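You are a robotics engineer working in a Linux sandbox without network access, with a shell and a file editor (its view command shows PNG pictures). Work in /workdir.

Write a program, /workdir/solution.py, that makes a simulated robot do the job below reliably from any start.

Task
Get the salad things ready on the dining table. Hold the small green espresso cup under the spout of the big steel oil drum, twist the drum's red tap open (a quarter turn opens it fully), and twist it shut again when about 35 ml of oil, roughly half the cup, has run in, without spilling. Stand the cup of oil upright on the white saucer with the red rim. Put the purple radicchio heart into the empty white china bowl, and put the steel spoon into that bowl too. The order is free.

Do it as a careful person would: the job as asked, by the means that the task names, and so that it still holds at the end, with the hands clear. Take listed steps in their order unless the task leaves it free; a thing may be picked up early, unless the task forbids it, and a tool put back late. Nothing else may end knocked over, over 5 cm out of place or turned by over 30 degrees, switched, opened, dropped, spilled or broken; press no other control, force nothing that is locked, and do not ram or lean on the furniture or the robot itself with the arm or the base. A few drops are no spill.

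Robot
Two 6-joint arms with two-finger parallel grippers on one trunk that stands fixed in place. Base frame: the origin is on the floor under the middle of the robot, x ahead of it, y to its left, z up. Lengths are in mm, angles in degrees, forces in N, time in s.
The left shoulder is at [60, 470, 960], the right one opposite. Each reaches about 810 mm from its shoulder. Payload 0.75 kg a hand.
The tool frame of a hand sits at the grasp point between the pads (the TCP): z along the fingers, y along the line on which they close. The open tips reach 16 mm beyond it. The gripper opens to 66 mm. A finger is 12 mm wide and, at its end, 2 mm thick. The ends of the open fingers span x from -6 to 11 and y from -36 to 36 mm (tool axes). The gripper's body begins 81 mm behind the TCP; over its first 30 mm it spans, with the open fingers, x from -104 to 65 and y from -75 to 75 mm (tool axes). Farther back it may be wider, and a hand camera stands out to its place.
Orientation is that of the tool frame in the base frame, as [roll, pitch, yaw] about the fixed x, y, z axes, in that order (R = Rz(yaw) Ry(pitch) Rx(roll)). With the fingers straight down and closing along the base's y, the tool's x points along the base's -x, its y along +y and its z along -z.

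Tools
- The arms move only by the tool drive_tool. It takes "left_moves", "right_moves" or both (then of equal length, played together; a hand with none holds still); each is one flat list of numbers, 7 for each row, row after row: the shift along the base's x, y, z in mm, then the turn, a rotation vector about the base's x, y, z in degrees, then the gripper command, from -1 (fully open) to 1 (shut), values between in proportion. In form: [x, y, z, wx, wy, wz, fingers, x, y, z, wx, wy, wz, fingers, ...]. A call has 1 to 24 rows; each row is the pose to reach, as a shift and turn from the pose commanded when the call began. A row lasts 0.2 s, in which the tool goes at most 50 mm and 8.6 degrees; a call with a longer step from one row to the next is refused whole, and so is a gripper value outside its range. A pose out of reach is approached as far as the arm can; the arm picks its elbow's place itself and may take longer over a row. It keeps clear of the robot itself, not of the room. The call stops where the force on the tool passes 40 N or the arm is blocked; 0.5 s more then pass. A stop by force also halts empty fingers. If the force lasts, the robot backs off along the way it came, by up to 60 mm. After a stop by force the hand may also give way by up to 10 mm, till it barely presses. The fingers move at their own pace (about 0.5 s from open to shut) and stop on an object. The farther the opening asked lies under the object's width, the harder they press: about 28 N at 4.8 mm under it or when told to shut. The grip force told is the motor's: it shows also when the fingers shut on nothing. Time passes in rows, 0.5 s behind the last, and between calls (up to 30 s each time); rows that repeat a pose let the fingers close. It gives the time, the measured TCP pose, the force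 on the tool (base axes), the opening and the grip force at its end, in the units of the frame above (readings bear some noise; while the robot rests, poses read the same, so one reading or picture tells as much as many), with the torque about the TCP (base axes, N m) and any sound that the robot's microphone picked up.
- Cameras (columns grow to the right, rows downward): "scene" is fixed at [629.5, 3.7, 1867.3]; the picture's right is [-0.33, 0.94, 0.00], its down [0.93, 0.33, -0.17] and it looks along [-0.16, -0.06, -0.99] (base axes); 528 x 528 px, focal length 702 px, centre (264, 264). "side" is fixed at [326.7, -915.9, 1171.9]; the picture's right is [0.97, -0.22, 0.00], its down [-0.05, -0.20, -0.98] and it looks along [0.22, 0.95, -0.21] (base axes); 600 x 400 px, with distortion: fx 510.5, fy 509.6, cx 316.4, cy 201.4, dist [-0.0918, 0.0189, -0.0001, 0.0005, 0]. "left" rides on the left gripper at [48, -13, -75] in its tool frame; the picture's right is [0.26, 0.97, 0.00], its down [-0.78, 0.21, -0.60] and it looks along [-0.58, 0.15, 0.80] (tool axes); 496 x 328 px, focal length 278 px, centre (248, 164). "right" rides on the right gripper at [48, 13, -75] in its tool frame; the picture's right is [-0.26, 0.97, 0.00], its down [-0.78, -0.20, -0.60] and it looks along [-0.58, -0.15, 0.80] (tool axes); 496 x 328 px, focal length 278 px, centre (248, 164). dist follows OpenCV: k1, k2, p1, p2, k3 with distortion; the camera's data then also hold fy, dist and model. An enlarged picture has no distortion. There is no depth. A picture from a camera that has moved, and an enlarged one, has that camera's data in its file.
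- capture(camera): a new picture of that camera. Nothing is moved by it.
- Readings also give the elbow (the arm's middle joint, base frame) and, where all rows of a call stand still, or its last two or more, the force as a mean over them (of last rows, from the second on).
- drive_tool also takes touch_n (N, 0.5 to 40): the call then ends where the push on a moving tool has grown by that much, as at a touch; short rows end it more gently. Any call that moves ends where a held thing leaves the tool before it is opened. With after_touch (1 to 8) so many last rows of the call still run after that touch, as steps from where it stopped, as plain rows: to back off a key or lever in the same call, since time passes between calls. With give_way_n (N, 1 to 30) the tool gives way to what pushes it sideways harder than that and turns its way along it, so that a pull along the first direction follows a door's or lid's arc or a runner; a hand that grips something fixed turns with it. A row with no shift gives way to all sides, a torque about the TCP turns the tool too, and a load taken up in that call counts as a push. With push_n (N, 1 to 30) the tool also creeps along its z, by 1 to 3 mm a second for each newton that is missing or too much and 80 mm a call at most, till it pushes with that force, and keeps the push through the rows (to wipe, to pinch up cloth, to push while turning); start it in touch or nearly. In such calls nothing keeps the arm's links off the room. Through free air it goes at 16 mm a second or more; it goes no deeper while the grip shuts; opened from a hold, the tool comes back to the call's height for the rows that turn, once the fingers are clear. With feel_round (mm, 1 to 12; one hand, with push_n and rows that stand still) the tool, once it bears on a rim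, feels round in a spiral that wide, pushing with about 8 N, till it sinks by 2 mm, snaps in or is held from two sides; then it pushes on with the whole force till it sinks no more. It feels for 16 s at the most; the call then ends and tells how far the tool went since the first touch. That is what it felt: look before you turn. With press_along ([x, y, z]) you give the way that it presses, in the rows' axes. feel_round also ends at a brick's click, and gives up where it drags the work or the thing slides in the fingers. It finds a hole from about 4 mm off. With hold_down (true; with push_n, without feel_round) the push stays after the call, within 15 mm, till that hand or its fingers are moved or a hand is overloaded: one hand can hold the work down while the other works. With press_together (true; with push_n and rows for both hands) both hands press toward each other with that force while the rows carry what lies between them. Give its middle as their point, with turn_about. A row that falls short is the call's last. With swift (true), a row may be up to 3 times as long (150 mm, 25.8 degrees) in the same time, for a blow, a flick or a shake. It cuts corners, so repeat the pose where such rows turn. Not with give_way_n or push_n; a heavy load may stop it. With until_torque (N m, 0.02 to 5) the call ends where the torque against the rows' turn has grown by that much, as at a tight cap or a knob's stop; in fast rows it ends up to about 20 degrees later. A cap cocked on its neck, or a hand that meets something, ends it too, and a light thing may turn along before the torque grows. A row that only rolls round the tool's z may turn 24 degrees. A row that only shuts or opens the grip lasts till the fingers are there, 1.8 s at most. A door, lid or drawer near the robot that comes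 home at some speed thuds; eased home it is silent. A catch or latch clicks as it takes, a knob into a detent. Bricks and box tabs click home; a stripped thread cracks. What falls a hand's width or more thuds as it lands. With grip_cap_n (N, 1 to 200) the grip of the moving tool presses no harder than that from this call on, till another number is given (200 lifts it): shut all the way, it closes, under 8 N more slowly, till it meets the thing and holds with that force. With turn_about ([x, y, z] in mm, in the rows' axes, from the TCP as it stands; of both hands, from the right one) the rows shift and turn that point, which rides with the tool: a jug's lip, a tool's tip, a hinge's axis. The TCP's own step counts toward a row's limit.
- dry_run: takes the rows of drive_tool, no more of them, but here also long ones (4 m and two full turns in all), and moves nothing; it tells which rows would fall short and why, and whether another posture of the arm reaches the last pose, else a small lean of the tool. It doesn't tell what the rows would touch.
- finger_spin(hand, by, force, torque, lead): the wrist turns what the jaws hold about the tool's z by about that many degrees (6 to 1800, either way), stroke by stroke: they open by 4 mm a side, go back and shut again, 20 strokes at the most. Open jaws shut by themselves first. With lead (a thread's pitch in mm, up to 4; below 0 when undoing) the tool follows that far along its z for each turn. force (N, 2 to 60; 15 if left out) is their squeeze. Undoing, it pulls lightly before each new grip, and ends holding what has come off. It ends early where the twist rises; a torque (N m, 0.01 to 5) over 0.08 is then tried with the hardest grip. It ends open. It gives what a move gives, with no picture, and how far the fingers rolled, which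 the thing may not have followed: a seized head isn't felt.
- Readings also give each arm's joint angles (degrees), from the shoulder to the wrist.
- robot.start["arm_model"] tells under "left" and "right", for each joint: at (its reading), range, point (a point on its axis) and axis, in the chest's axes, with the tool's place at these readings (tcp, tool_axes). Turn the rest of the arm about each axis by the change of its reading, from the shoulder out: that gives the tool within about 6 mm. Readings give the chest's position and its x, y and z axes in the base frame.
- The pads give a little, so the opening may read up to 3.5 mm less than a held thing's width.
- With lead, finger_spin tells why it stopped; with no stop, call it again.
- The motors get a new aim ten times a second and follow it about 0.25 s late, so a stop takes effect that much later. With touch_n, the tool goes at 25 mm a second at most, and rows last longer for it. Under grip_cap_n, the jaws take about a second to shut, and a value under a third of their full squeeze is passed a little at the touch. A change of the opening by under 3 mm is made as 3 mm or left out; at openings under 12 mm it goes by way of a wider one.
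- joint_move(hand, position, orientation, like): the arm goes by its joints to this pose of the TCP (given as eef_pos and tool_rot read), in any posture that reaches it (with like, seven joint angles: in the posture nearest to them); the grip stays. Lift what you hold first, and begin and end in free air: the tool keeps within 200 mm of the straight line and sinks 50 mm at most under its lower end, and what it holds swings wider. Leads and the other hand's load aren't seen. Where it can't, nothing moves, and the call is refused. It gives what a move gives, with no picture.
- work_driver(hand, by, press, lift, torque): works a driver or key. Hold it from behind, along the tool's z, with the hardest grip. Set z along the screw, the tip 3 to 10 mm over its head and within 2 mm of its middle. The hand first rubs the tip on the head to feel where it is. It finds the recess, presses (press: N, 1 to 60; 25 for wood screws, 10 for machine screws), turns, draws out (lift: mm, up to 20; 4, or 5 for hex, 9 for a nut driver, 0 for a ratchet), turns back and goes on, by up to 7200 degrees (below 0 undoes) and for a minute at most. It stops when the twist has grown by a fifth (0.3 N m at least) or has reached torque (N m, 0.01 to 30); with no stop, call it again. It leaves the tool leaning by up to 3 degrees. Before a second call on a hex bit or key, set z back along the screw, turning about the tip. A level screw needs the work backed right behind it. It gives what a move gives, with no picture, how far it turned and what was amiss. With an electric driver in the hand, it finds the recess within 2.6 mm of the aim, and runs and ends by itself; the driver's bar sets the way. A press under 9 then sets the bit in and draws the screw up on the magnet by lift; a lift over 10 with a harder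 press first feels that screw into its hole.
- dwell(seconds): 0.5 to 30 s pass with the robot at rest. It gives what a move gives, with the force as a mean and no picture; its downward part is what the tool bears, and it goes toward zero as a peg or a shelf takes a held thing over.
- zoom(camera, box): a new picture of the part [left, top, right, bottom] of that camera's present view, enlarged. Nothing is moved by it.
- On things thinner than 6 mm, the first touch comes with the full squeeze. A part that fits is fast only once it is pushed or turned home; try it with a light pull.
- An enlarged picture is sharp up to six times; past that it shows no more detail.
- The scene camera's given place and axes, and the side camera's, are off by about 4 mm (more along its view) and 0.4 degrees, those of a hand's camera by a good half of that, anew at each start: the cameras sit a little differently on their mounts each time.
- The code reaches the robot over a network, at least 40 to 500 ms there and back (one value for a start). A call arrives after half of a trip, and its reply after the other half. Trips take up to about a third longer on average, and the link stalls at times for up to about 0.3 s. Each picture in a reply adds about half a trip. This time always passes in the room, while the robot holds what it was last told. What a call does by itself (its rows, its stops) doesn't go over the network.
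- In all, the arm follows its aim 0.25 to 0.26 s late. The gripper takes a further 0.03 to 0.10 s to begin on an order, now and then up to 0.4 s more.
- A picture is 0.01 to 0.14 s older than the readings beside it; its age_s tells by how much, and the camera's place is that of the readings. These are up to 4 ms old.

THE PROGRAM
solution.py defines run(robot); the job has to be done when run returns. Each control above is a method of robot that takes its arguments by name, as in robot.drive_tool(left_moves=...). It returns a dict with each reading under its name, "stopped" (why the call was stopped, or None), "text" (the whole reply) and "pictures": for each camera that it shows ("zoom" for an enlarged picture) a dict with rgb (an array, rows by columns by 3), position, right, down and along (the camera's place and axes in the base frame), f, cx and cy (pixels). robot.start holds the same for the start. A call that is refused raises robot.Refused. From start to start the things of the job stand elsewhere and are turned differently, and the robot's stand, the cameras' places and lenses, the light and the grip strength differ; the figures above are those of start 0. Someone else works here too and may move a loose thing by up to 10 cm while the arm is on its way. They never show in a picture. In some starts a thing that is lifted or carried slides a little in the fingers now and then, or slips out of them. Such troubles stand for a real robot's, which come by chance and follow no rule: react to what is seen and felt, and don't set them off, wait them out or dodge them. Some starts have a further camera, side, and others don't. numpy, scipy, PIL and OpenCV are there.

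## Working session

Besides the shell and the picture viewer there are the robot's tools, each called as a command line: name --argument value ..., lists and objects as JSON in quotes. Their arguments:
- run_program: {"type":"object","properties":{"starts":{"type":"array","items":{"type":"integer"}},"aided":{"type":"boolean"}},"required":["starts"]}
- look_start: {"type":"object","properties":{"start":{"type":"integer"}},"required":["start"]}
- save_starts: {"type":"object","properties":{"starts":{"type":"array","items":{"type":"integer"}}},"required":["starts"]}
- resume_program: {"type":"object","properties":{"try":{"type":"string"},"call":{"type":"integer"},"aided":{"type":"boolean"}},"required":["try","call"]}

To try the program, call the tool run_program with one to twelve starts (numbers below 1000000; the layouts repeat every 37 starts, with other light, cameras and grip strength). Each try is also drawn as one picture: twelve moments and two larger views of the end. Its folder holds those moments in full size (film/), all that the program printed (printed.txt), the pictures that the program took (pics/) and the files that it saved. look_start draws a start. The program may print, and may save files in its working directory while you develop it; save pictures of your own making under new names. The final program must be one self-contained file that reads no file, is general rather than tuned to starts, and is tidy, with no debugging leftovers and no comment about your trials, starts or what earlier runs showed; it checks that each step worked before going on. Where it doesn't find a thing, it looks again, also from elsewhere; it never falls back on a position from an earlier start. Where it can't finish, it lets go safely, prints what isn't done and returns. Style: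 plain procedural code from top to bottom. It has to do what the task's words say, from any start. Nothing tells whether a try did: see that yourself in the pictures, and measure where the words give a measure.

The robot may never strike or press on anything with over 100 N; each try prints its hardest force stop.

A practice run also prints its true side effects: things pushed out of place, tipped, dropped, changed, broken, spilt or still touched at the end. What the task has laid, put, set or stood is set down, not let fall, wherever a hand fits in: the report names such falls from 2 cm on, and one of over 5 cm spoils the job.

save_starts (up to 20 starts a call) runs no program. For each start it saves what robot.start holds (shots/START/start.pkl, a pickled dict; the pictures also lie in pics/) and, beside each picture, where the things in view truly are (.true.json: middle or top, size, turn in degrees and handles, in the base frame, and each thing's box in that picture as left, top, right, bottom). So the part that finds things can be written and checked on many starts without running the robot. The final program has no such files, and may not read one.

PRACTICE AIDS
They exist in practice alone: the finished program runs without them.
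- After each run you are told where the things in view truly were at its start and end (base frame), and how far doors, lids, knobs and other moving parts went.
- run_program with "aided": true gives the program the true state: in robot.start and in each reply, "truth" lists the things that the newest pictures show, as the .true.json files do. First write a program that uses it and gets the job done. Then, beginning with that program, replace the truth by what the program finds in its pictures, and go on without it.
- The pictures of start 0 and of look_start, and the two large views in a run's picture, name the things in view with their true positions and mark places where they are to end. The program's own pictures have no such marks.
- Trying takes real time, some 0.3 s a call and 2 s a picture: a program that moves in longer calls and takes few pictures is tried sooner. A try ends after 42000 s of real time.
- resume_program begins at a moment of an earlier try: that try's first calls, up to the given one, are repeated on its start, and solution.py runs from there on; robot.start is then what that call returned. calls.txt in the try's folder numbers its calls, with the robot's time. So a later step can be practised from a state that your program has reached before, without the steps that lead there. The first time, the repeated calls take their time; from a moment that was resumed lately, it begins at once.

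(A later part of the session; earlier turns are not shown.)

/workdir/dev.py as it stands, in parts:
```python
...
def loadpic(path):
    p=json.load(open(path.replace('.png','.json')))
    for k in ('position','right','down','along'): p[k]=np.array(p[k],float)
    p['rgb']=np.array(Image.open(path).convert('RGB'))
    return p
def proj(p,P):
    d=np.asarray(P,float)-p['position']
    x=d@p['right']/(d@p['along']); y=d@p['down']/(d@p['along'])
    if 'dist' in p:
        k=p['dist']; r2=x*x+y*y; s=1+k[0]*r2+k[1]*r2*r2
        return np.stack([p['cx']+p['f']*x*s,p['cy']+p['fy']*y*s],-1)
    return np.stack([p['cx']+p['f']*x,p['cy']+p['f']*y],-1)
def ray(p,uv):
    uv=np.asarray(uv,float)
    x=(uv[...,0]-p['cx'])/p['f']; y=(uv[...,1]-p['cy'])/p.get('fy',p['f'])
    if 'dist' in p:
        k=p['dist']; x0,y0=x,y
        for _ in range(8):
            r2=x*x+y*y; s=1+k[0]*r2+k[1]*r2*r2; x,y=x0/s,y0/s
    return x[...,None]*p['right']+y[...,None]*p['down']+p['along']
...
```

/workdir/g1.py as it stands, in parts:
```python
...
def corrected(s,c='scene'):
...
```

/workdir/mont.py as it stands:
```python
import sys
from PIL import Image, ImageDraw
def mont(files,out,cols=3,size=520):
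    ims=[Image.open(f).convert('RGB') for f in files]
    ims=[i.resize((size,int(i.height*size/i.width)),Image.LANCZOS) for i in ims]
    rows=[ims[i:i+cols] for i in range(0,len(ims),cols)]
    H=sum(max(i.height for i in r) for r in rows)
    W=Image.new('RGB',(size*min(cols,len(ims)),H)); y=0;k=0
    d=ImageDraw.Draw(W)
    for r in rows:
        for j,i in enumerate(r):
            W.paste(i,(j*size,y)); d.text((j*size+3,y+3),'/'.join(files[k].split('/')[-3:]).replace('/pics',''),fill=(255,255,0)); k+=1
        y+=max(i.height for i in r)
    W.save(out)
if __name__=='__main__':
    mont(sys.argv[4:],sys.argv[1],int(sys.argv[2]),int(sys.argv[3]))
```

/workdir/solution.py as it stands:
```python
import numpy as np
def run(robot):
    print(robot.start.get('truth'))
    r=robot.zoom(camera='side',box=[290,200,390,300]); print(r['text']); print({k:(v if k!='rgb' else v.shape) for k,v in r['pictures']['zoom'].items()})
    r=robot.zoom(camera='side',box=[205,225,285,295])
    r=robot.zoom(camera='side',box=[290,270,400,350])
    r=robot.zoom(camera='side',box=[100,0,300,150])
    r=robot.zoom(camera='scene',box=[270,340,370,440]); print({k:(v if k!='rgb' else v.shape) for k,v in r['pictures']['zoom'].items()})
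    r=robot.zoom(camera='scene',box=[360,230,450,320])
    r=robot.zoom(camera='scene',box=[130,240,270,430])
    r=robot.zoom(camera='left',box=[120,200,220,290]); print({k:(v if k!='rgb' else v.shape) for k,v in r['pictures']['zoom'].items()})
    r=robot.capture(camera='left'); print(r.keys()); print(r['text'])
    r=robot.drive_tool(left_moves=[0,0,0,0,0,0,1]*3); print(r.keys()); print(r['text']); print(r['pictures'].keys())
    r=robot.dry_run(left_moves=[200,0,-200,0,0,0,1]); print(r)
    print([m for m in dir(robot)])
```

View /workdir/pics/a.png

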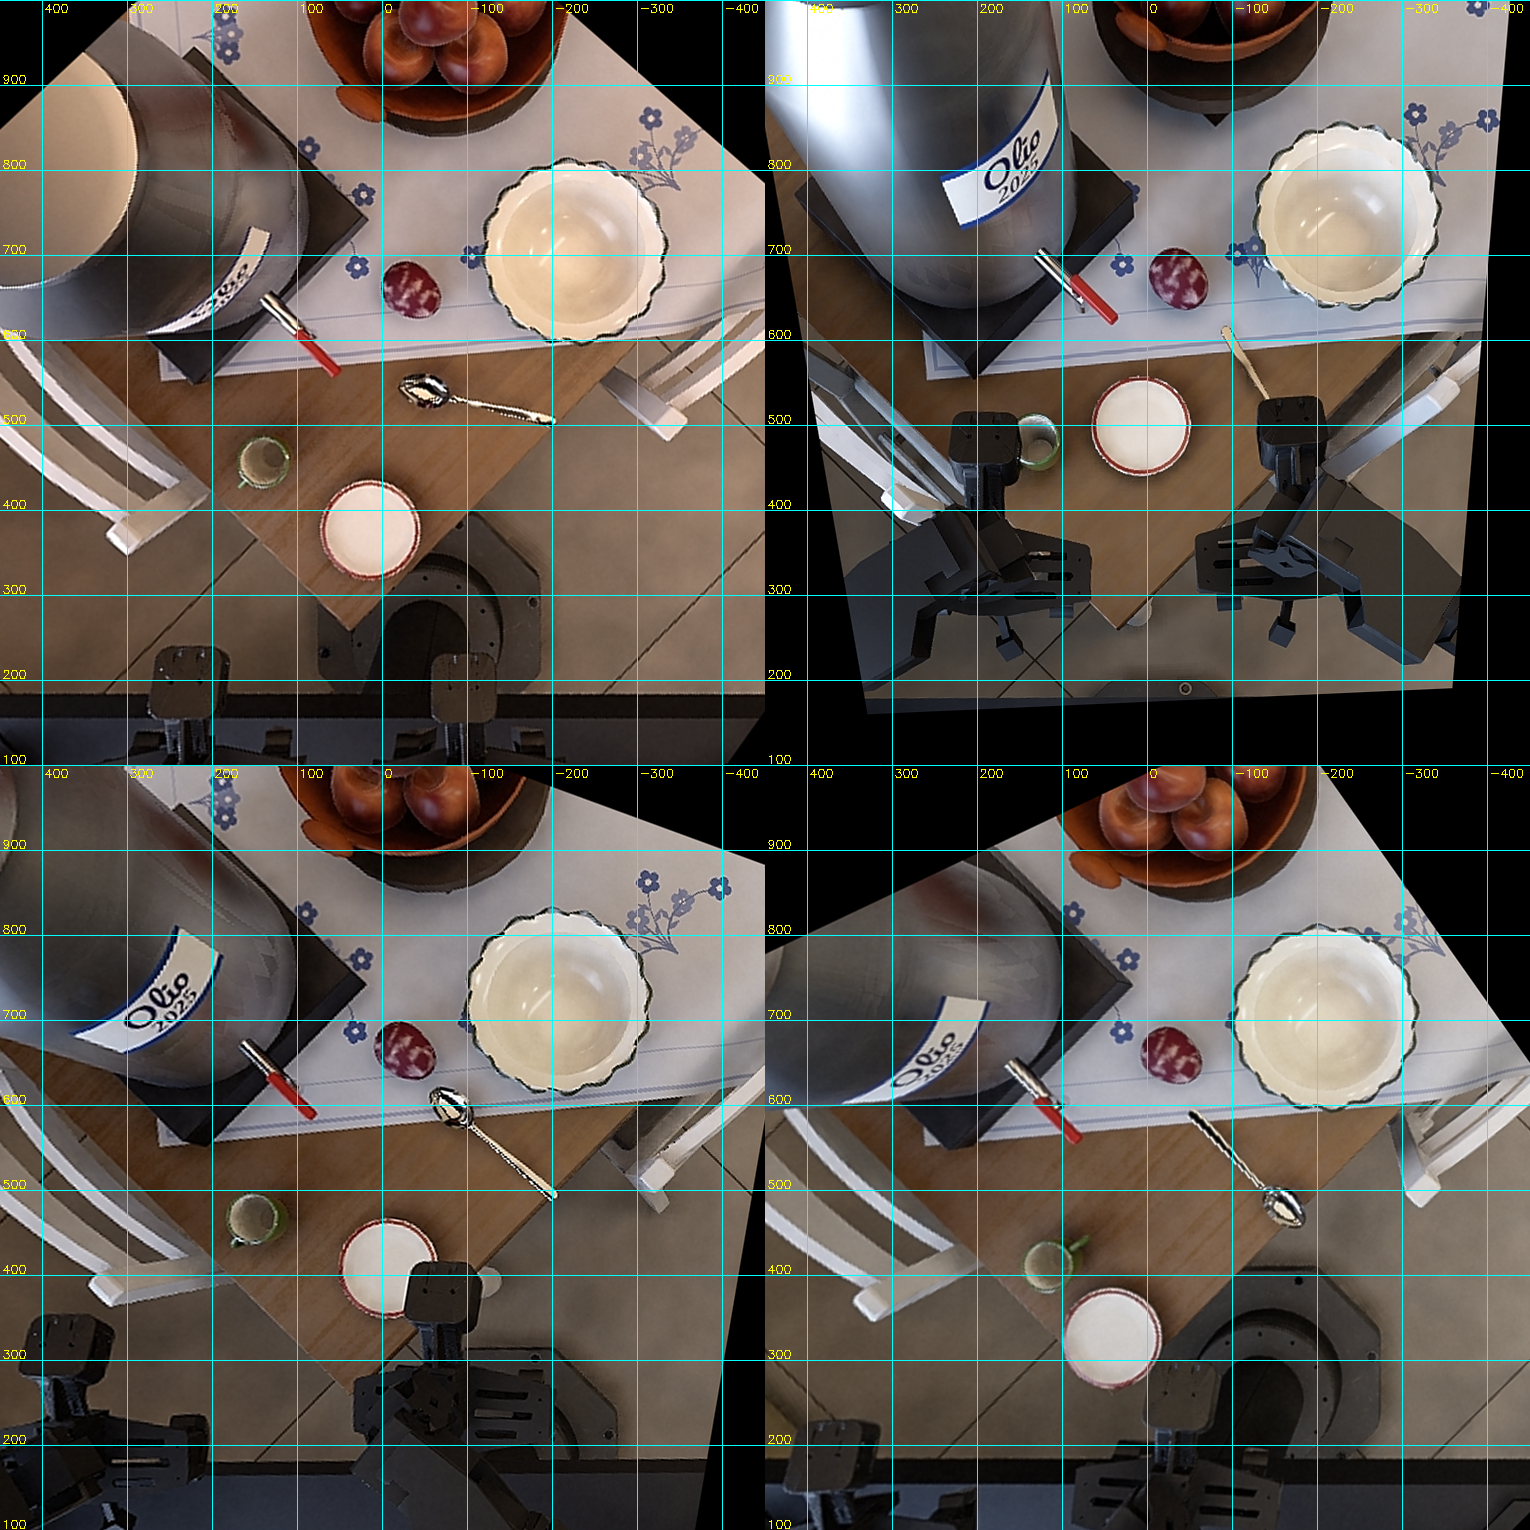

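View /workdir/pics/b.png

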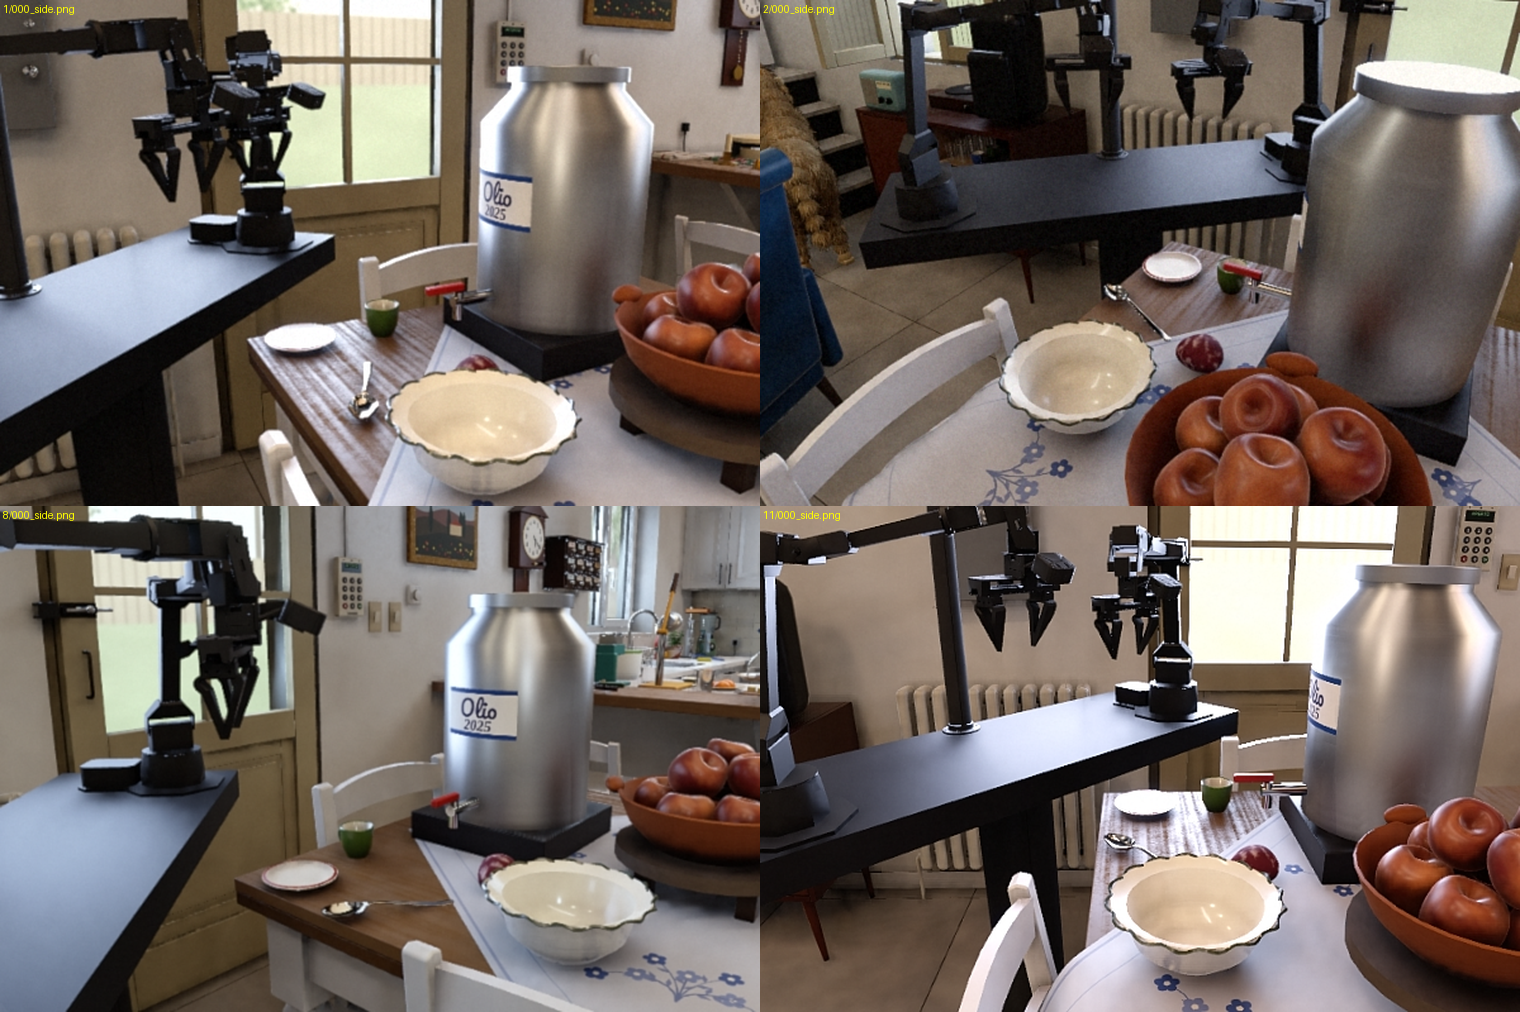

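```bash
cd /workdir; cat > g2.py <<'E'
from g1 import *
np.set_printoptions(precision=1,suppress=True,linewidth=200)
def tri(obs):
    A=np.zeros((3,3));b=np.zeros(3)
    for p,uv in obs:
        r=ray(p,np.array(uv,float));r/=np.linalg.norm(r);M=np.eye(3)-np.outer(r,r);A+=M;b+=M@p['position']
    X=np.linalg.solve(A,b);return X,[np.round(proj(p,X)-uv,1) for p,uv in obs]
S={s:corrected(s,'side') for s in (0,1,2,8,11)}
k=600/760
print('right post',tri([(S[1],np.array([272,433])*k),(S[8],np.array([420,437])*k),(S[11],np.array([262,369])*k),(S[2],np.array([237,300])*k)]))
print('left post',tri([(S[1],np.array([368,258])*k),(S[8],np.array([322,280])*k),(S[11],np.array([468,232])*k)]))
print('drum top',tri([(S[1],np.array([569,68])*k),(S[8],np.array([522,89])*k),(S[11],np.array([658,62])*k),(S[2],np.array([680,75])*k)]))
print('block corner R',tri([(S[1],np.array([548,345])*k),(S[11],np.array([562,345])*k),(S[8],np.array([534,337])*k)]))
print('fruit handle',tri([(S[1],np.array([628,294])*k),(S[11],np.array([645,309])*k),(S[8],np.array([616,279])*k),(S[2],np.array([533,364])*k)]))
print('stand corner',tri([(S[1],np.array([334,234])*k),(S[11],np.array([477,203])*k),(S[8],np.array([237,266])*k)]))
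# drum radius
p=S[1];X=np.array([735,197,1050.]);d=(X-p['position'])@p['along'];print('drum R',(652-479)*k/2/p['f']*d*np.cos(np.arctan(125/510)))
# tap in side zoom start0
z=loadpic('runs/003_start0/pics/001_zoom.png')
def onvert(p,uv,X0):
    r=ray(p,np.array(uv,float)); n=p['along']*[1,1,0]; t=((np.array(X0)-p['position'])@n)/(r@n); return p['position']+t*r
kk=600/520
for n,uv in [('lever top at pivot',(266,79)),('lever mid at pivot',(266,89)),('pipe axis',(266,123)),('spout bottom',(266,169)),('spout l',(254,160)),('spout r',(277,160))]:
    print(n,onvert(z,np.array(uv)*kk,[609,71,900]))
E
python3 g2.py; python3 -c "
from PIL import Image
a=Image.open('/workdir/runs/003_start0/pics/001_zoom.png').crop((220,60,420,230)).resize((800,680),Image.BICUBIC)
b=Image.open('/workdir/runs/003_start0/pics/002_zoom.png').crop((170,100,380,290)).resize((752,680),Image.BICUBIC)
W=Image.new('RGB',(1552,680));W.paste(a,(0,0));W.paste(b,(800,0));W.save('/workdir/pics/a.png')"
```

```text
right post (array([ 508.2, -323. ,  860.3]), [array([ 2.6, -1.6]), array([-2.5, -0.6]), array([-0.9,  0.7]), array([-0.8,  0.9])])
left post (array([390.7, 262.6, 877.8]), [array([-0.7,  0.1]), array([ 0.3, -0.2]), array([ 0.3, -0. ])])
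drum top (array([ 745.2,  206.8, 1223.8]), [array([ 0.5, -0.9]), array([0.4, 2.1]), array([-1.7, -2.7]), array([1. , 1.4])])
block corner R (array([737.2,  24.8, 839.9]), [array([-6.5,  0.7]), array([ 3.5, -0.1]), array([ 3.1, -0.4])])
fruit handle (array([846.9,   1.6, 937.2]), [array([-0.4, -1.2]), array([ 1.6, -0.2]), array([-1. ,  0.2]), array([-1.4,  1.6])])
stand corner (array([173.4, 602.9, 832.3]), [array([-0.8,  0.2]), array([0.4, 1. ]), array([ 0.2, -1.3])])
drum R 131.2709893653839
lever top at pivot [608.   71.2 909.1]
lever mid at pivot [608.   71.2 902.8]
pipe axis [608.2  71.2 881.3]
spout bottom [608.5  71.1 852. ]
spout l [601.3  72.8 857.7]
spout r [615.1  69.6 857.7]
```

View /workdir/pics/a.png

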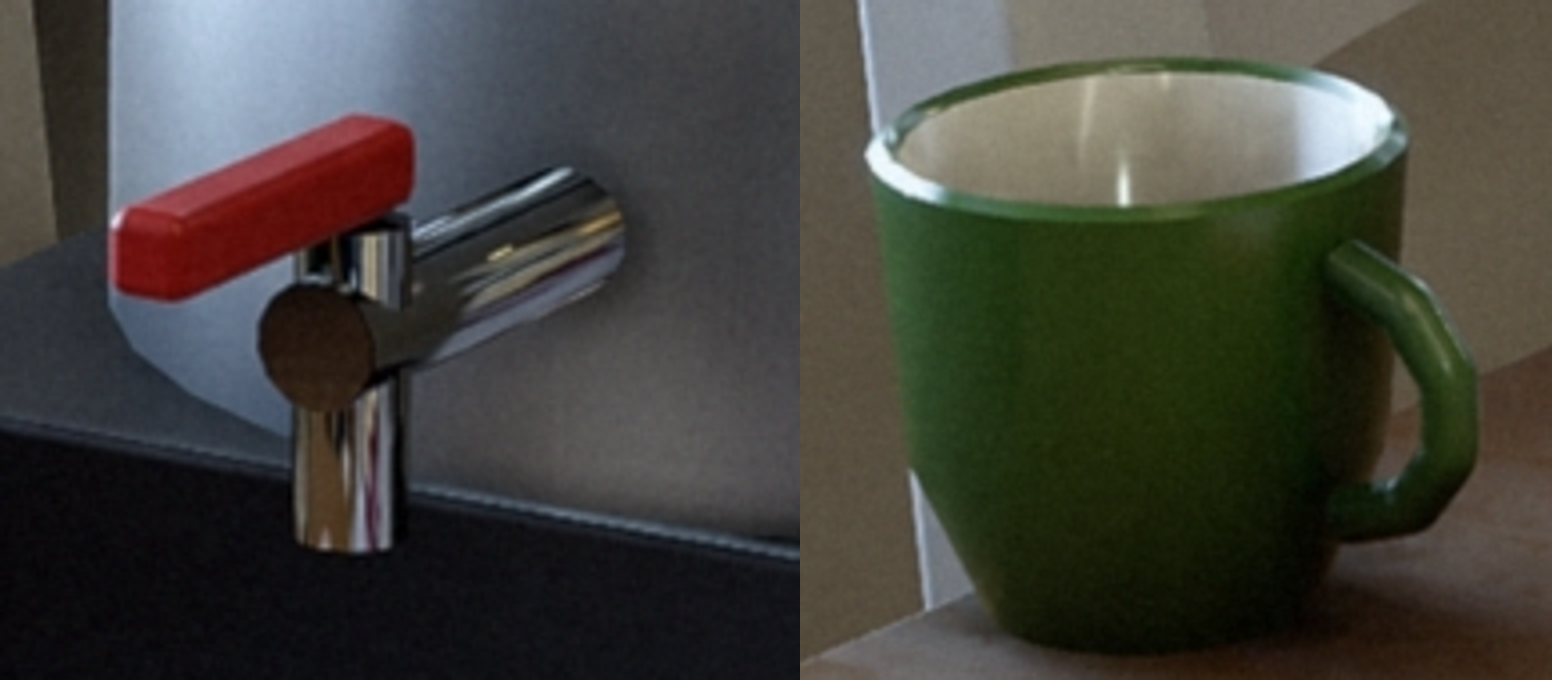

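```bash
cd /workdir
cat > lib0.py <<'E'
import numpy as np, cv2
from scipy.spatial.transform import Rotation as Rot
np.set_printoptions(precision=1,suppress=True,linewidth=200)
UP=np.array([0,0,1.])
SHOULDER={'left':np.array([60,470,960.]),'right':np.array([60,-470,960.])}
def unit(v): return np.asarray(v,float)/np.linalg.norm(v)
def turn(axis,deg): return Rot.from_rotvec(unit(axis)*np.radians(deg)).as_matrix()
def tool(heading,dip,roll=0):
    h,d=np.radians([heading,dip])
    z=np.array([np.cos(h)*np.cos(d),np.sin(h)*np.cos(d),-np.sin(d)]); y=np.array([-np.sin(h),np.cos(h),0])
    return turn(z,roll)@np.column_stack([np.cross(y,z),y,z])
def ik(hand,p,R,flip=False):
    m=-1 if hand=='left' else 1
    w=p-199.7*R[:,2]-SHOULDER[hand]; r=np.hypot(w[0],w[1]); d=np.linalg.norm(w)
    if d>605.5: return None
    e=np.array([w[0]/r,w[1]/r,0]); n=np.cross(UP,e)
    up=np.arctan2(r,w[2])-np.arccos((305.85**2+d*d-300**2)/(2*305.85*d))
    el=305.85*(np.sin(up)*e+np.cos(up)*UP); f=unit(w-el)
    j2=np.degrees(up)-11.23; j4=np.degrees(np.arctan2(f@e,f[2]))-j2
    n2=unit(np.cross(f,R[:,2])+1e-9*n)*(-1 if flip else 1)
    ang=lambda a,b,ax: np.degrees(np.arctan2(np.cross(a,b)@ax,a@b))
    return np.array([m*np.degrees(np.arctan2(e[1],e[0])),j2,0,j4,m*ang(n,n2,f),ang(f,R[:,2],n2),m*ang(n2,R[:,1],R[:,2])])
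class S: pass
def init(robot):
    S.robot=robot; S.r=robot.start; S.grip={'left':-1,'right':-1}
    if 'left_eef_pos' not in S.r: S.r=robot.dwell(seconds=.5)
    for h in S.grip:
        S.grip[h]= 1 if S.r[h+'_grip_force']>3 else 1-S.r[h+'_finger_gap']/33
def pose(h): return np.array(S.r[h+'_eef_pos']),Rot.from_euler('xyz',S.r[h+'_tool_rot'],degrees=True).as_matrix()
def rv(R): return np.degrees(Rot.from_matrix(R).as_rotvec())
def shift(h,d,w=(0,0,0),step=30,grip=None,hold=0,**kw):
    d=np.array(d,float);w=np.array(w,float)
    if grip is not None: S.grip[h]=grip
    n=int(max(1,np.ceil(np.linalg.norm(d)/step),np.ceil(np.linalg.norm(w)/7)))
    k=int(np.ceil(n/(24-hold)))
    for _ in range(k):
        m=int(np.ceil(n/k))
        rows=[[*(d/k*min(i+1,m)/m),*(w/k*min(i+1,m)/m),S.grip[h]] for i in range(m+hold)]
        S.r=S.robot.drive_tool(**{h+'_moves':[float(x) for r in rows for x in r]},**kw)
        if S.r['stopped']: print('STOPPED',S.r['stopped']); break
    return S.r
def goto(h,p,R,n=1,verbose=True,**kw):
    for i in range(n):
        p0,R0=pose(h); shift(h,p-p0,rv(R@R0.T),**kw)
        p1,R1=pose(h)
        if verbose: print(f"t={S.r['clock']} goto {h} err",p1-p,rv(R1@R.T),'F',S.r[h+'_force'],'q',S.r[h+'_joint angles'])
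def jmove(h,p,R,q=None):
    q=ik(h,p,R) if q is None else q
    S.r=S.robot.joint_move(hand=h,position=[float(x) for x in p],orientation=[float(x) for x in Rot.from_matrix(R).as_euler('xyz',degrees=True)],like=[float(x) for x in q])
    p1,R1=pose(h); print(f"t={S.r['clock']} jmove {h} err",p1-p,rv(R1@R.T),'q',S.r[h+'_joint angles'],'want',q,S.r['stopped'])
def proj(p,P):
    d=np.asarray(P,float)-p['position']
    return np.stack([p['cx']+p['f']*(d@p['right'])/(d@p['along']),p['cy']+p['f']*(d@p['down'])/(d@p['along'])],-1)
def zoomat(cam,P,mm,pic=None):
    p=pic or S.robot.start['pictures'][cam]; u=proj(p,P); s=mm/2*p['f']/((P-p['position'])@p['along'])
    H,W=p['rgb'].shape[:2]
    return S.robot.zoom(camera=cam,box=[int(max(0,u[0]-s)),int(max(0,u[1]-s)),int(min(W,u[0]+s)),int(min(H,u[1]+s))])['pictures']['zoom']
E
cat > e1.py <<'E'
def run(robot):
    init(robot)
    for h in ('left','right'): print(ik(h,*pose(h)),S.r[h+'_joint angles'])
    P=np.array([420,-200,1000.])
    c=robot.start['pictures']['side']['position']; a=np.degrees(np.arctan2(P[1]-c[1],P[0]-c[0]))
    goto('right',P,tool(a-90,90),n=3); print(pose('right'))
    zoomat('side',P+[0,0,80],330)
    robot.capture(camera='right')
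    goto('right',P,tool(a,90),n=2); print(pose('right'))
    zoomat('side',P+[0,0,80],330)
    P=np.array([520,-100,1000.])
    goto('right',P,tool(39,5),n=2); print(pose('right'))
    zoomat('scene',P+[-70,-60,0],330)
    goto('right',P,tool(39,5,90),n=2); print(pose('right'))
    zoomat('scene',P+[-70,-60,0],330)
    goto('right',P,tool(39,45,0),n=2)
    for d in ([3,0,0],[3,0,0],[3,0,0],[-3,0,0],[-3,0,0],[-3,0,0],[0,0,3],[0,0,3],[0,0,3],[0,0,3],[0,0,-3],[0,0,-3],[0,0,-3],[0,0,-3],[0,3,0],[0,3,0],[0,3,0],[0,-3,0],[0,-3,0],[0,-3,0]):
        p0,R0=pose('right'); shift('right',d); p1,R1=pose('right'); print(d,p1-p0,rv(R1@R0.T),S.r['right_force'],S.r['clock'])
    for i in range(2):
        p0,R0=pose('right'); S.r=robot.dwell(seconds=2); p1,R1=pose('right'); print('dwell',p1-p0)
    shift('right',[0,0,0],grip=0,hold=2); print(S.r['right_finger_gap']); robot.capture(camera='right')
    shift('right',[0,0,0],grip=1,hold=2); print(S.r['right_finger_gap']); robot.capture(camera='right')
E
cat lib0.py e1.py > solution.py
```

```text
(no output)
```

run_program --starts '[0]' --aided true

```text
start 0: the program ran to its end; ended at 46 s after 42 calls; force stops 0; side effects: none; picture: runs/004_start0/film.png
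truly, at the start (base frame, mm): espresso cup middle [405.0, 144.0, 816.0], turned -47.0 degrees; saucer middle [497.0, 15.0, 797.0], turned -154.0 degrees; radicchio heart middle [658.0, -35.0, 816.0], turned 135.0 degrees; china bowl middle [700.0, -219.0, 829.0], turned 135.0 degrees; spoon middle [546.0, -146.0, 799.0], turned -149.0 degrees; oil tap middle [592.0, 55.0, 904.0], turned to 0.0 degrees (shut 0.0, open 90.0)
truly, at the end (base frame, mm): espresso cup middle [405.0, 144.0, 816.0], turned -47.0 degrees; saucer middle [497.0, 15.0, 797.0], turned -154.0 degrees; radicchio heart middle [658.0, -35.0, 816.0], turned 135.0 degrees; china bowl middle [700.0, -219.0, 829.0], turned 135.0 degrees; spoon middle [546.0, -146.0, 799.0], turned -149.0 degrees; oil tap middle [592.0, 55.0, 904.0], turned to 0.0 degrees (shut 0.0, open 90.0); oil drum middle [718.0, 181.0, 1032.0], turned -45.0 degrees; peach middle [899.0, -109.0, 915.0], turned -85.0 degrees; peach middle [905.0, -31.0, 918.0], turned 40.0 degrees; board game box middle [743.0, 205.0, 816.0], turned 135.0 degrees; peach middle [933.0, -76.0, 968.0], turned -130.0 degrees; oil drum lid middle [743.0, 206.0, 1214.0], turned -45.0 degrees
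truly, parts that move: oil tap turns from 0 (shut) to 90 (open) degrees: 0 at the start, 0 to 0 on the way, 0 at the end
0.0, 85.6, -46.0]
(array([ 421.7, -200.2,  996.9]), array([[-0.1, -1. , -0. ],
       [-1. ,  0.1, -0. ],
       [ 0. ,  0. , -1. ]]))
t=11.8 goto right err [ -8.2 -12.    5.5] [-7.1  3.8  2.6] F [3.6, 0.7, 6.9] q [37.0, 16.7, 0.0, 110.6, 170.3, 25.0, -175.2]
t=12.9 goto right err [-2.7 -5.  -4.5] [-0.8  2.9  1.2] F [-10.8, -8.7, 5.3] q [37.7, 20.6, 0.0, 110.5, 175.1, 33.4, -175.1]
(array([ 517.3, -105. ,  995.5]), array([[-0.1, -0.6,  0.8],
       [-0.1,  0.8,  0.6],
       [-1. ,  0. , -0.1]]))
t=14.9 goto right err [-0.8 -2.9 -2.6] [-40.5 -31.8   6.6] F [-10.5, -7.6, 4.8] q [37.7, 21.2, 0.0, 110.1, 175.1, 34.8, -138.0]
t=16.4 goto right err [-0.1 -2.8 -0.6] [-22.5 -17.8   4. ] F [-11.6, -7.4, 2.4] q [37.7, 21.4, 0.0, 110.0, 175.4, 35.7, -115.3]
(array([ 519.9, -102.8,  999.4]), array([[-0.6, -0.2,  0.8],
       [ 0.6,  0.4,  0.6],
       [-0.5,  0.9, -0.1]]))
t=19.5 goto right err [ 1.9 -1.9  0. ] [0.8 0.9 0.2] F [-12.9, -11.2, -3.5] q [38.0, 20.5, 0.0, 84.7, 3.4, 30.2, -3.0]
t=20.4 goto right err [1.2 0.1 0.6] [-0.2  0.1  0.3] F [-1.5, -2.7, 4.1] q [38.6, 20.5, 0.0, 84.5, 0.7, 30.3, -1.2]
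[3, 0, 0] [-0.1  1.1 -1.1] [-0.1  0.   0. ] [-15.2, -9.7, -2.5] 21.2
[3, 0, 0] [2.9 0.9 1.2] [ 0.1 -0.2  0.1] [-14.8, -11.3, -3.6] 22.3
[3, 0, 0] [ 2.7  0.6 -0.9] [-0.2 -0.1  0.1] [-14.8, -10.0, -3.5] 23.1
[-3, 0, 0] [ 0.5 -0.2  0.3] [-0.1 -0.   0. ] [3.4, 2.6, 3.2] 23.9
[-3, 0, 0] [-1.5 -0.7 -3.8] [-0.3  0.4 -0.2] [7.9, 4.3, 3.6] 24.8
[-3, 0, 0] [-2.6 -0.8 -5.6] [-0.4  0.5  0.1] [11.1, 7.2, 2.5] 25.6
[0, 0, 3] [-0.2  0.  -0.2] [0. 0. 0.] [1.5, -0.2, -3.8] 26.5
[0, 0, 3] [-1.1 -0.2 -0.7] [-0.3  0.3 -0. ] [-2.6, -2.6, -6.3] 27.3
[0, 0, 3] [-0.2 -0.2  1. ] [-0.2  0.2 -0. ] [-3.0, -2.8, -7.3] 28.2
[0, 0, 3] [-0.3  0.   1.4] [-0.1  0.2 -0. ] [-1.3, -1.7, -8.0] 29.0
[0, 0, -3] [0.  0.1 0.5] [ 0.1 -0.1 -0. ] [6.2, 3.5, -0.4] 29.9
[0, 0, -3] [1.  0.7 1.3] [ 0.3 -0.4 -0. ] [10.1, 6.3, 1.4] 30.7
[0, 0, -3] [ 0.4  0.4 -0.2] [ 0.1 -0.3 -0.1] [11.0, 7.3, 3.9] 31.6
[0, 0, -3] [-0.7  0.1 -2.1] [ 0.1 -0.1  0. ] [11.9, 6.8, 2.4] 32.4
[0, 3, 0] [-0.9  1.2  0. ] [ 0.   0.  -0.1] [-2.3, -2.9, -1.5] 33.3
[0, 3, 0] [-0.9  2.5  1.8] [ 0.1 -0.2  0.1] [-10.0, -8.9, -4.9] 34.1
[0, 3, 0] [0.3 3.4 4.7] [ 0.4 -0.4 -0. ] [-11.9, -10.9, -4.3] 35.0
[0, -3, 0] [-0.5  0.6  0.2] [-0.1 -0.   0.2] [-0.1, 1.3, 0.7] 35.8
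[0, -3, 0] [ 0.  -2.4 -2.9] [-0.3  0.3 -0.1] [7.4, 6.2, 3.1] 36.6
[0, -3, 0] [ 0.4 -2.9 -3.2] [-0.3  0.3 -0. ] [8.5, 8.6, 2.7] 37.5
dwell [-0.1 -0.4 -0.4]
dwell [ 0.1 -0.2 -0.1]
33.0
0.0
```

```bash
cd /workdir; R=runs/004_start0; head -12 $R/printed.txt; ls $R/pics/*.png; python3 - <<'E'
from dev import *
import glob
fs=sorted(glob.glob('runs/004_start0/pics/*zoom.png'))
ims=[]
for f in fs:
    a=np.array(Image.open(f).convert('RGB')).astype(float)/255
    a=(a**.55*255).astype(np.uint8); a=cv2.resize(a,(760,int(760*a.shape[0]/a.shape[1])),interpolation=cv2.INTER_CUBIC); ims.append(a)
Image.fromarray(np.vstack([np.hstack(ims[:2]),np.hstack(ims[2:])])).save('pics/a.png')
E
python3 mont.py pics/b.png 3 496 $(ls $R/pics/*right.png | tail -3)
```

```text
[ 59.7  11.4   0.   64.9  -0.  104.3  59.7] [59.7, 11.4, 0.0, 65.0, 0.0, 104.3, 59.7]
[ 49.7   5.7   0.   69.9   0.  104.9  49.7] [49.7, 5.7, 0.0, 69.8, 0.0, 104.9, 49.6]
t=1.8 goto right err [-3.5 -1.   5.8] [ 0.3 -0.5  0.1] F [-0.4, 0.3, 4.8] q [37.1, 17.2, 0.0, 77.4, 0.0, 84.8, 44.3]
t=2.7 goto right err [-1.4 -1.  -4. ] [-0.3  0.3  0.1] F [-11.5, -7.7, -2.0] q [36.9, 18.4, 0.0, 77.3, 0.0, 84.7, 44.2]
t=3.5 goto right err [ 1.2  0.  -1.7] [0. 0. 0.] F [-15.2, -10.9, -5.7] q [36.8, 18.6, 0.0, 76.5, 0.0, 84.9, 44.2]
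(array([ 421.2, -200. ,  998.3]), array([[-1. ,  0.1,  0. ],
       [ 0.1,  1. ,  0. ],
       [-0. ,  0. , -1. ]]))
t=7.2 goto right err [1.3 0.5 1.3] [ 0.2  1.2 -0.4] F [0.2, -0.2, 3.4] q [36.5, 19.2, 0.0, 75.1, 0.8, 86.6, -45.8]
t=8.0 goto right err [ 1.7 -0.2 -3.1] [-0.4  0.7  0. ] F [9.6, 6.1, 5.8] q [36.7, 19.2, 0.0, 75.9, 0.0, 85.6, -46.0]
(array([ 421.7, -200.2,  996.9]), array([[-0.1, -1. , -0. ],
       [-1. ,  0.1, -0. ],
runs/004_start0/pics/000_left.png
runs/004_start0/pics/000_right.png
runs/004_start0/pics/000_scene.png
runs/004_start0/pics/000_side.png
runs/004_start0/pics/004_zoom.png
runs/004_start0/pics/005_right.png
runs/004_start0/pics/009_zoom.png
runs/004_start0/pics/013_zoom.png
runs/004_start0/pics/016_zoom.png
runs/004_start0/pics/047_right.png
runs/004_start0/pics/050_right.png
```

View /workdir/pics/a.png

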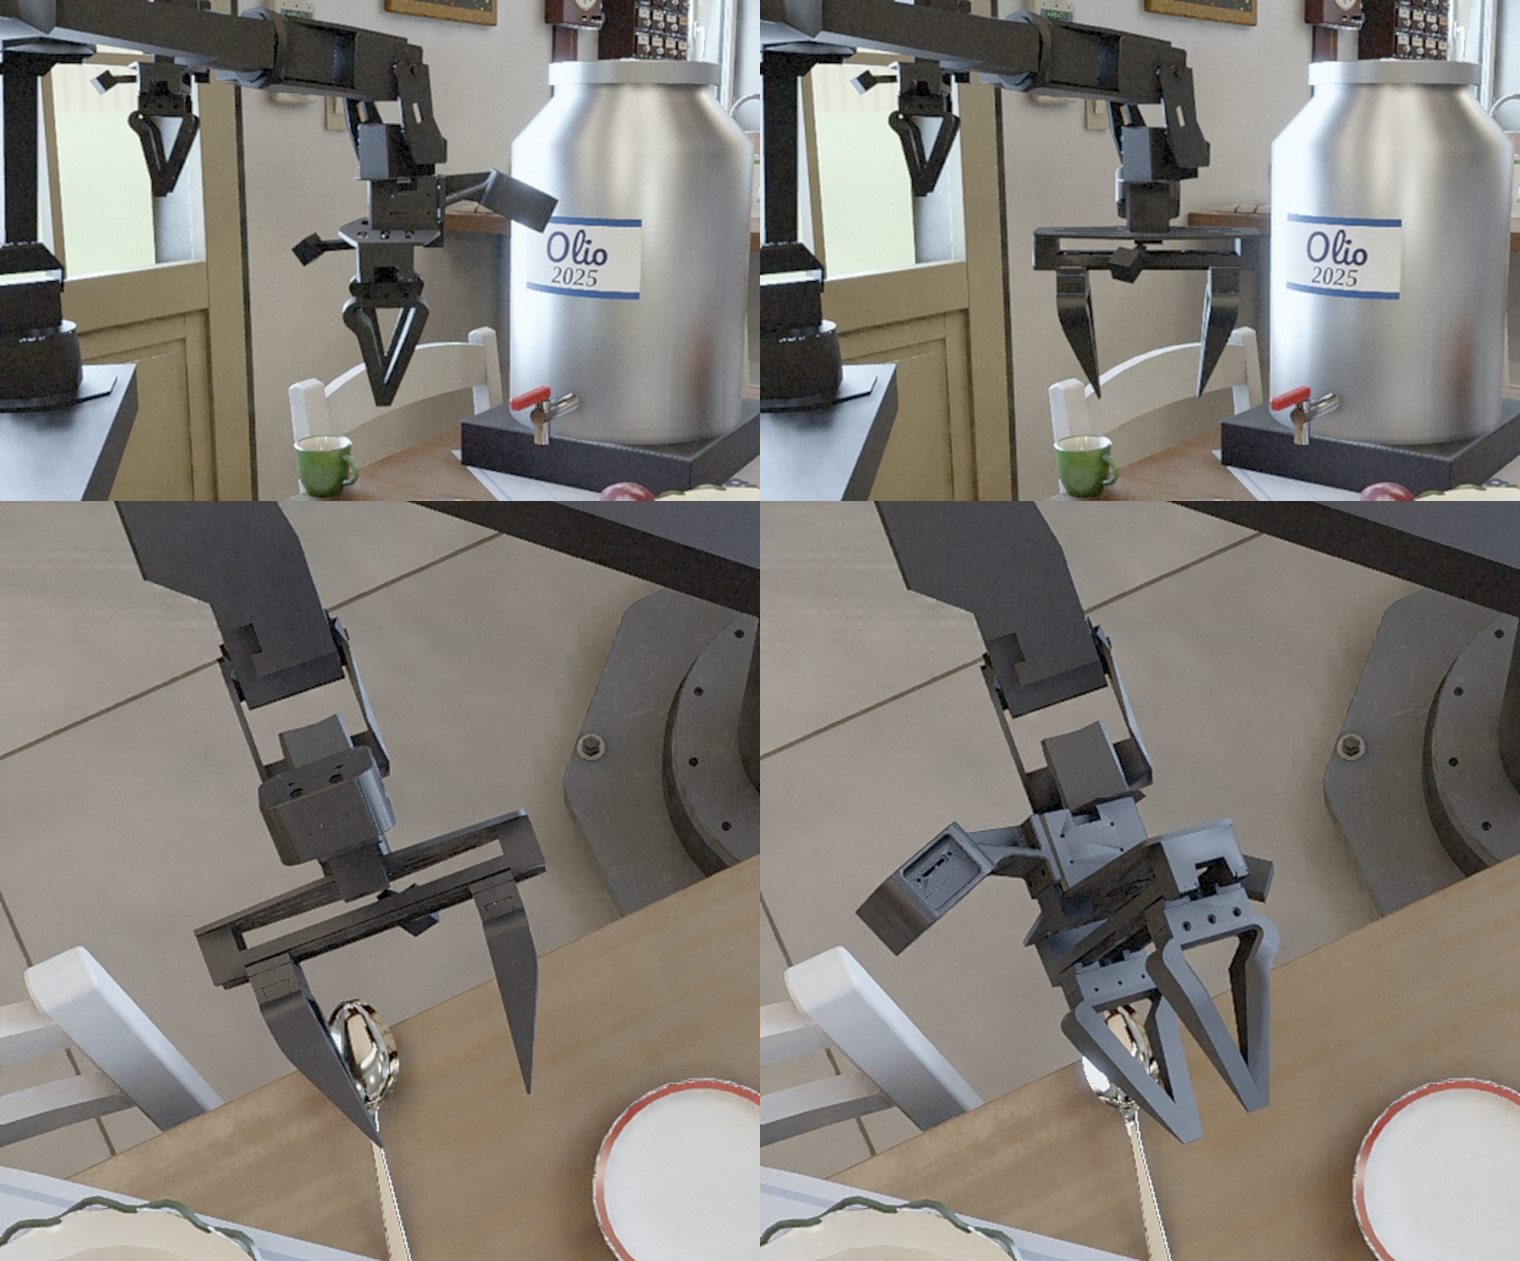

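View /workdir/pics/b.png

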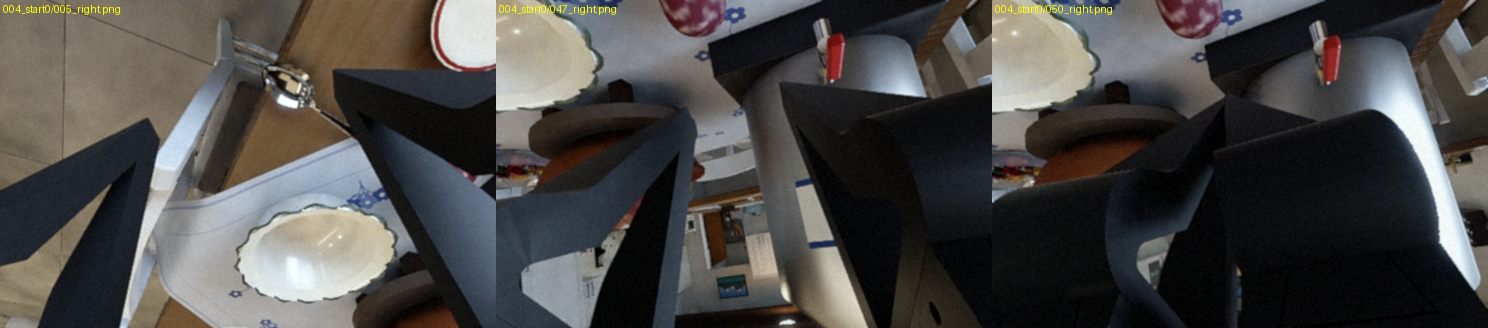

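```bash
cd /workdir
cat > e2.py <<'E'
def run(robot):
    init(robot); rng=np.random.default_rng(0); log=[]
    for h,P,R in (('right',np.array([560,-120,950.]),tool(35,45)),('left',np.array([540,110,990.]),tool(-36,45))):
        cp,cR=pose(h)
        def mv(p,R,hold=0):
            nonlocal cp,cR
            shift(h,p-cp,rv(R@cR.T),hold=hold); cp,cR=p,R
            log.append([h=='left',hold,*ik(h,cp,cR),*ik(h,*pose(h)),*S.r[h+'_joint angles'],*S.r[h+'_force'],*S.r[h+'_ft_torque'],*(pose(h)[0]-cp),S.r['clock']])
        p0,R0=cp,cR
        mv(P,R)
        for i in range(40):
            s=[12,4,8,2][i//10]
            mv(P+rng.uniform(-1,1,3)*s,Rot.from_rotvec(np.radians(rng.uniform(-1,1,3)*s/4)).as_matrix()@R,hold=(i%2)*3)
        mv(p0,R0)
    np.save('log.npy',np.array(log))
E
cat lib0.py e2.py > solution.py
```

```text
(no output)
```

run_program --starts '[0,1]'

```text
start 0: the program ran to its end; ended at 105 s after 84 calls; force stops 0; side effects: none; picture: runs/005_start0/film.png
truly, at the start (base frame, mm): espresso cup middle [405.0, 144.0, 816.0], turned -47.0 degrees; saucer middle [497.0, 15.0, 797.0], turned -154.0 degrees; radicchio heart middle [658.0, -35.0, 816.0], turned 135.0 degrees; china bowl middle [700.0, -219.0, 829.0], turned 135.0 degrees; spoon middle [546.0, -146.0, 799.0], turned -149.0 degrees; oil tap middle [592.0, 55.0, 904.0], turned to 0.0 degrees (shut 0.0, open 90.0)
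truly, at the end (base frame, mm): espresso cup middle [405.0, 144.0, 816.0], turned -47.0 degrees; saucer middle [497.0, 15.0, 797.0], turned -154.0 degrees; radicchio heart middle [658.0, -35.0, 816.0], turned 135.0 degrees; china bowl middle [700.0, -219.0, 829.0], turned 135.0 degrees; spoon middle [546.0, -146.0, 799.0], turned -149.0 degrees; oil tap middle [592.0, 55.0, 904.0], turned to 0.0 degrees (shut 0.0, open 90.0)
truly, parts that move: oil tap turns from 0 (shut) to 90 (open) degrees: 0 at the start, 0 to 0 on the way, 0 at the end

start 1: the program crashed; ended at 0 s after 1 calls; force stops 0; side effects: none; picture: runs/005_start1/film.png
truly, at the start (base frame, mm): espresso cup middle [460.0, 134.0, 816.0], turned 135.0 degrees; saucer middle [354.0, 48.0, 797.0], turned 89.0 degrees; radicchio heart middle [658.0, -35.0, 816.0], turned 135.0 degrees; china bowl middle [700.0, -219.0, 829.0], turned 135.0 degrees; spoon middle [515.0, -81.0, 799.0], turned -72.0 degrees; oil tap middle [592.0, 54.0, 904.0], turned to 0.0 degrees (shut 0.0, open 90.0)
truly, at the end (base frame, mm): espresso cup middle [460.0, 134.0, 816.0], turned 135.0 degrees; saucer middle [354.0, 48.0, 797.0], turned 89.0 degrees; radicchio heart middle [658.0, -35.0, 816.0], turned 135.0 degrees; china bowl middle [700.0, -219.0, 829.0], turned 135.0 degrees; spoon middle [515.0, -81.0, 799.0], turned -72.0 degrees; oil tap middle [592.0, 54.0, 904.0], turned to 0.0 degrees (shut 0.0, open 90.0)
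truly, parts that move: oil tap turns from 0 (shut) to 90 (open) degrees: 0 at the start, 0 to 0 on the way, 0 at the end
Traceback (most recent call last):
  File "solution.py", line 67, in run
    mv(P,R)
    ~~^^^^^
  File "solution.py", line 64, in mv
    shift(h,p-cp,rv(R@cR.T),hold=hold); cp,cR=p,R
    ~~~~~^^^^^^^^^^^^^^^^^^^^^^^^^^^^^
  File "solution.py", line 39, in shift
    S.r=S.robot.drive_tool(**{h+'_moves':[float(x) for r in rows for x in r]},**kw)
        ~~~~~~~~~~~~~~~~~~^^^^^^^^^^^^^^^^^^^^^^^^^^^^^^^^^^^^^^^^^^^^^^^^^^^^^^^^^
Refused: -1.003030303030303 is not a number from -1 to 1
```

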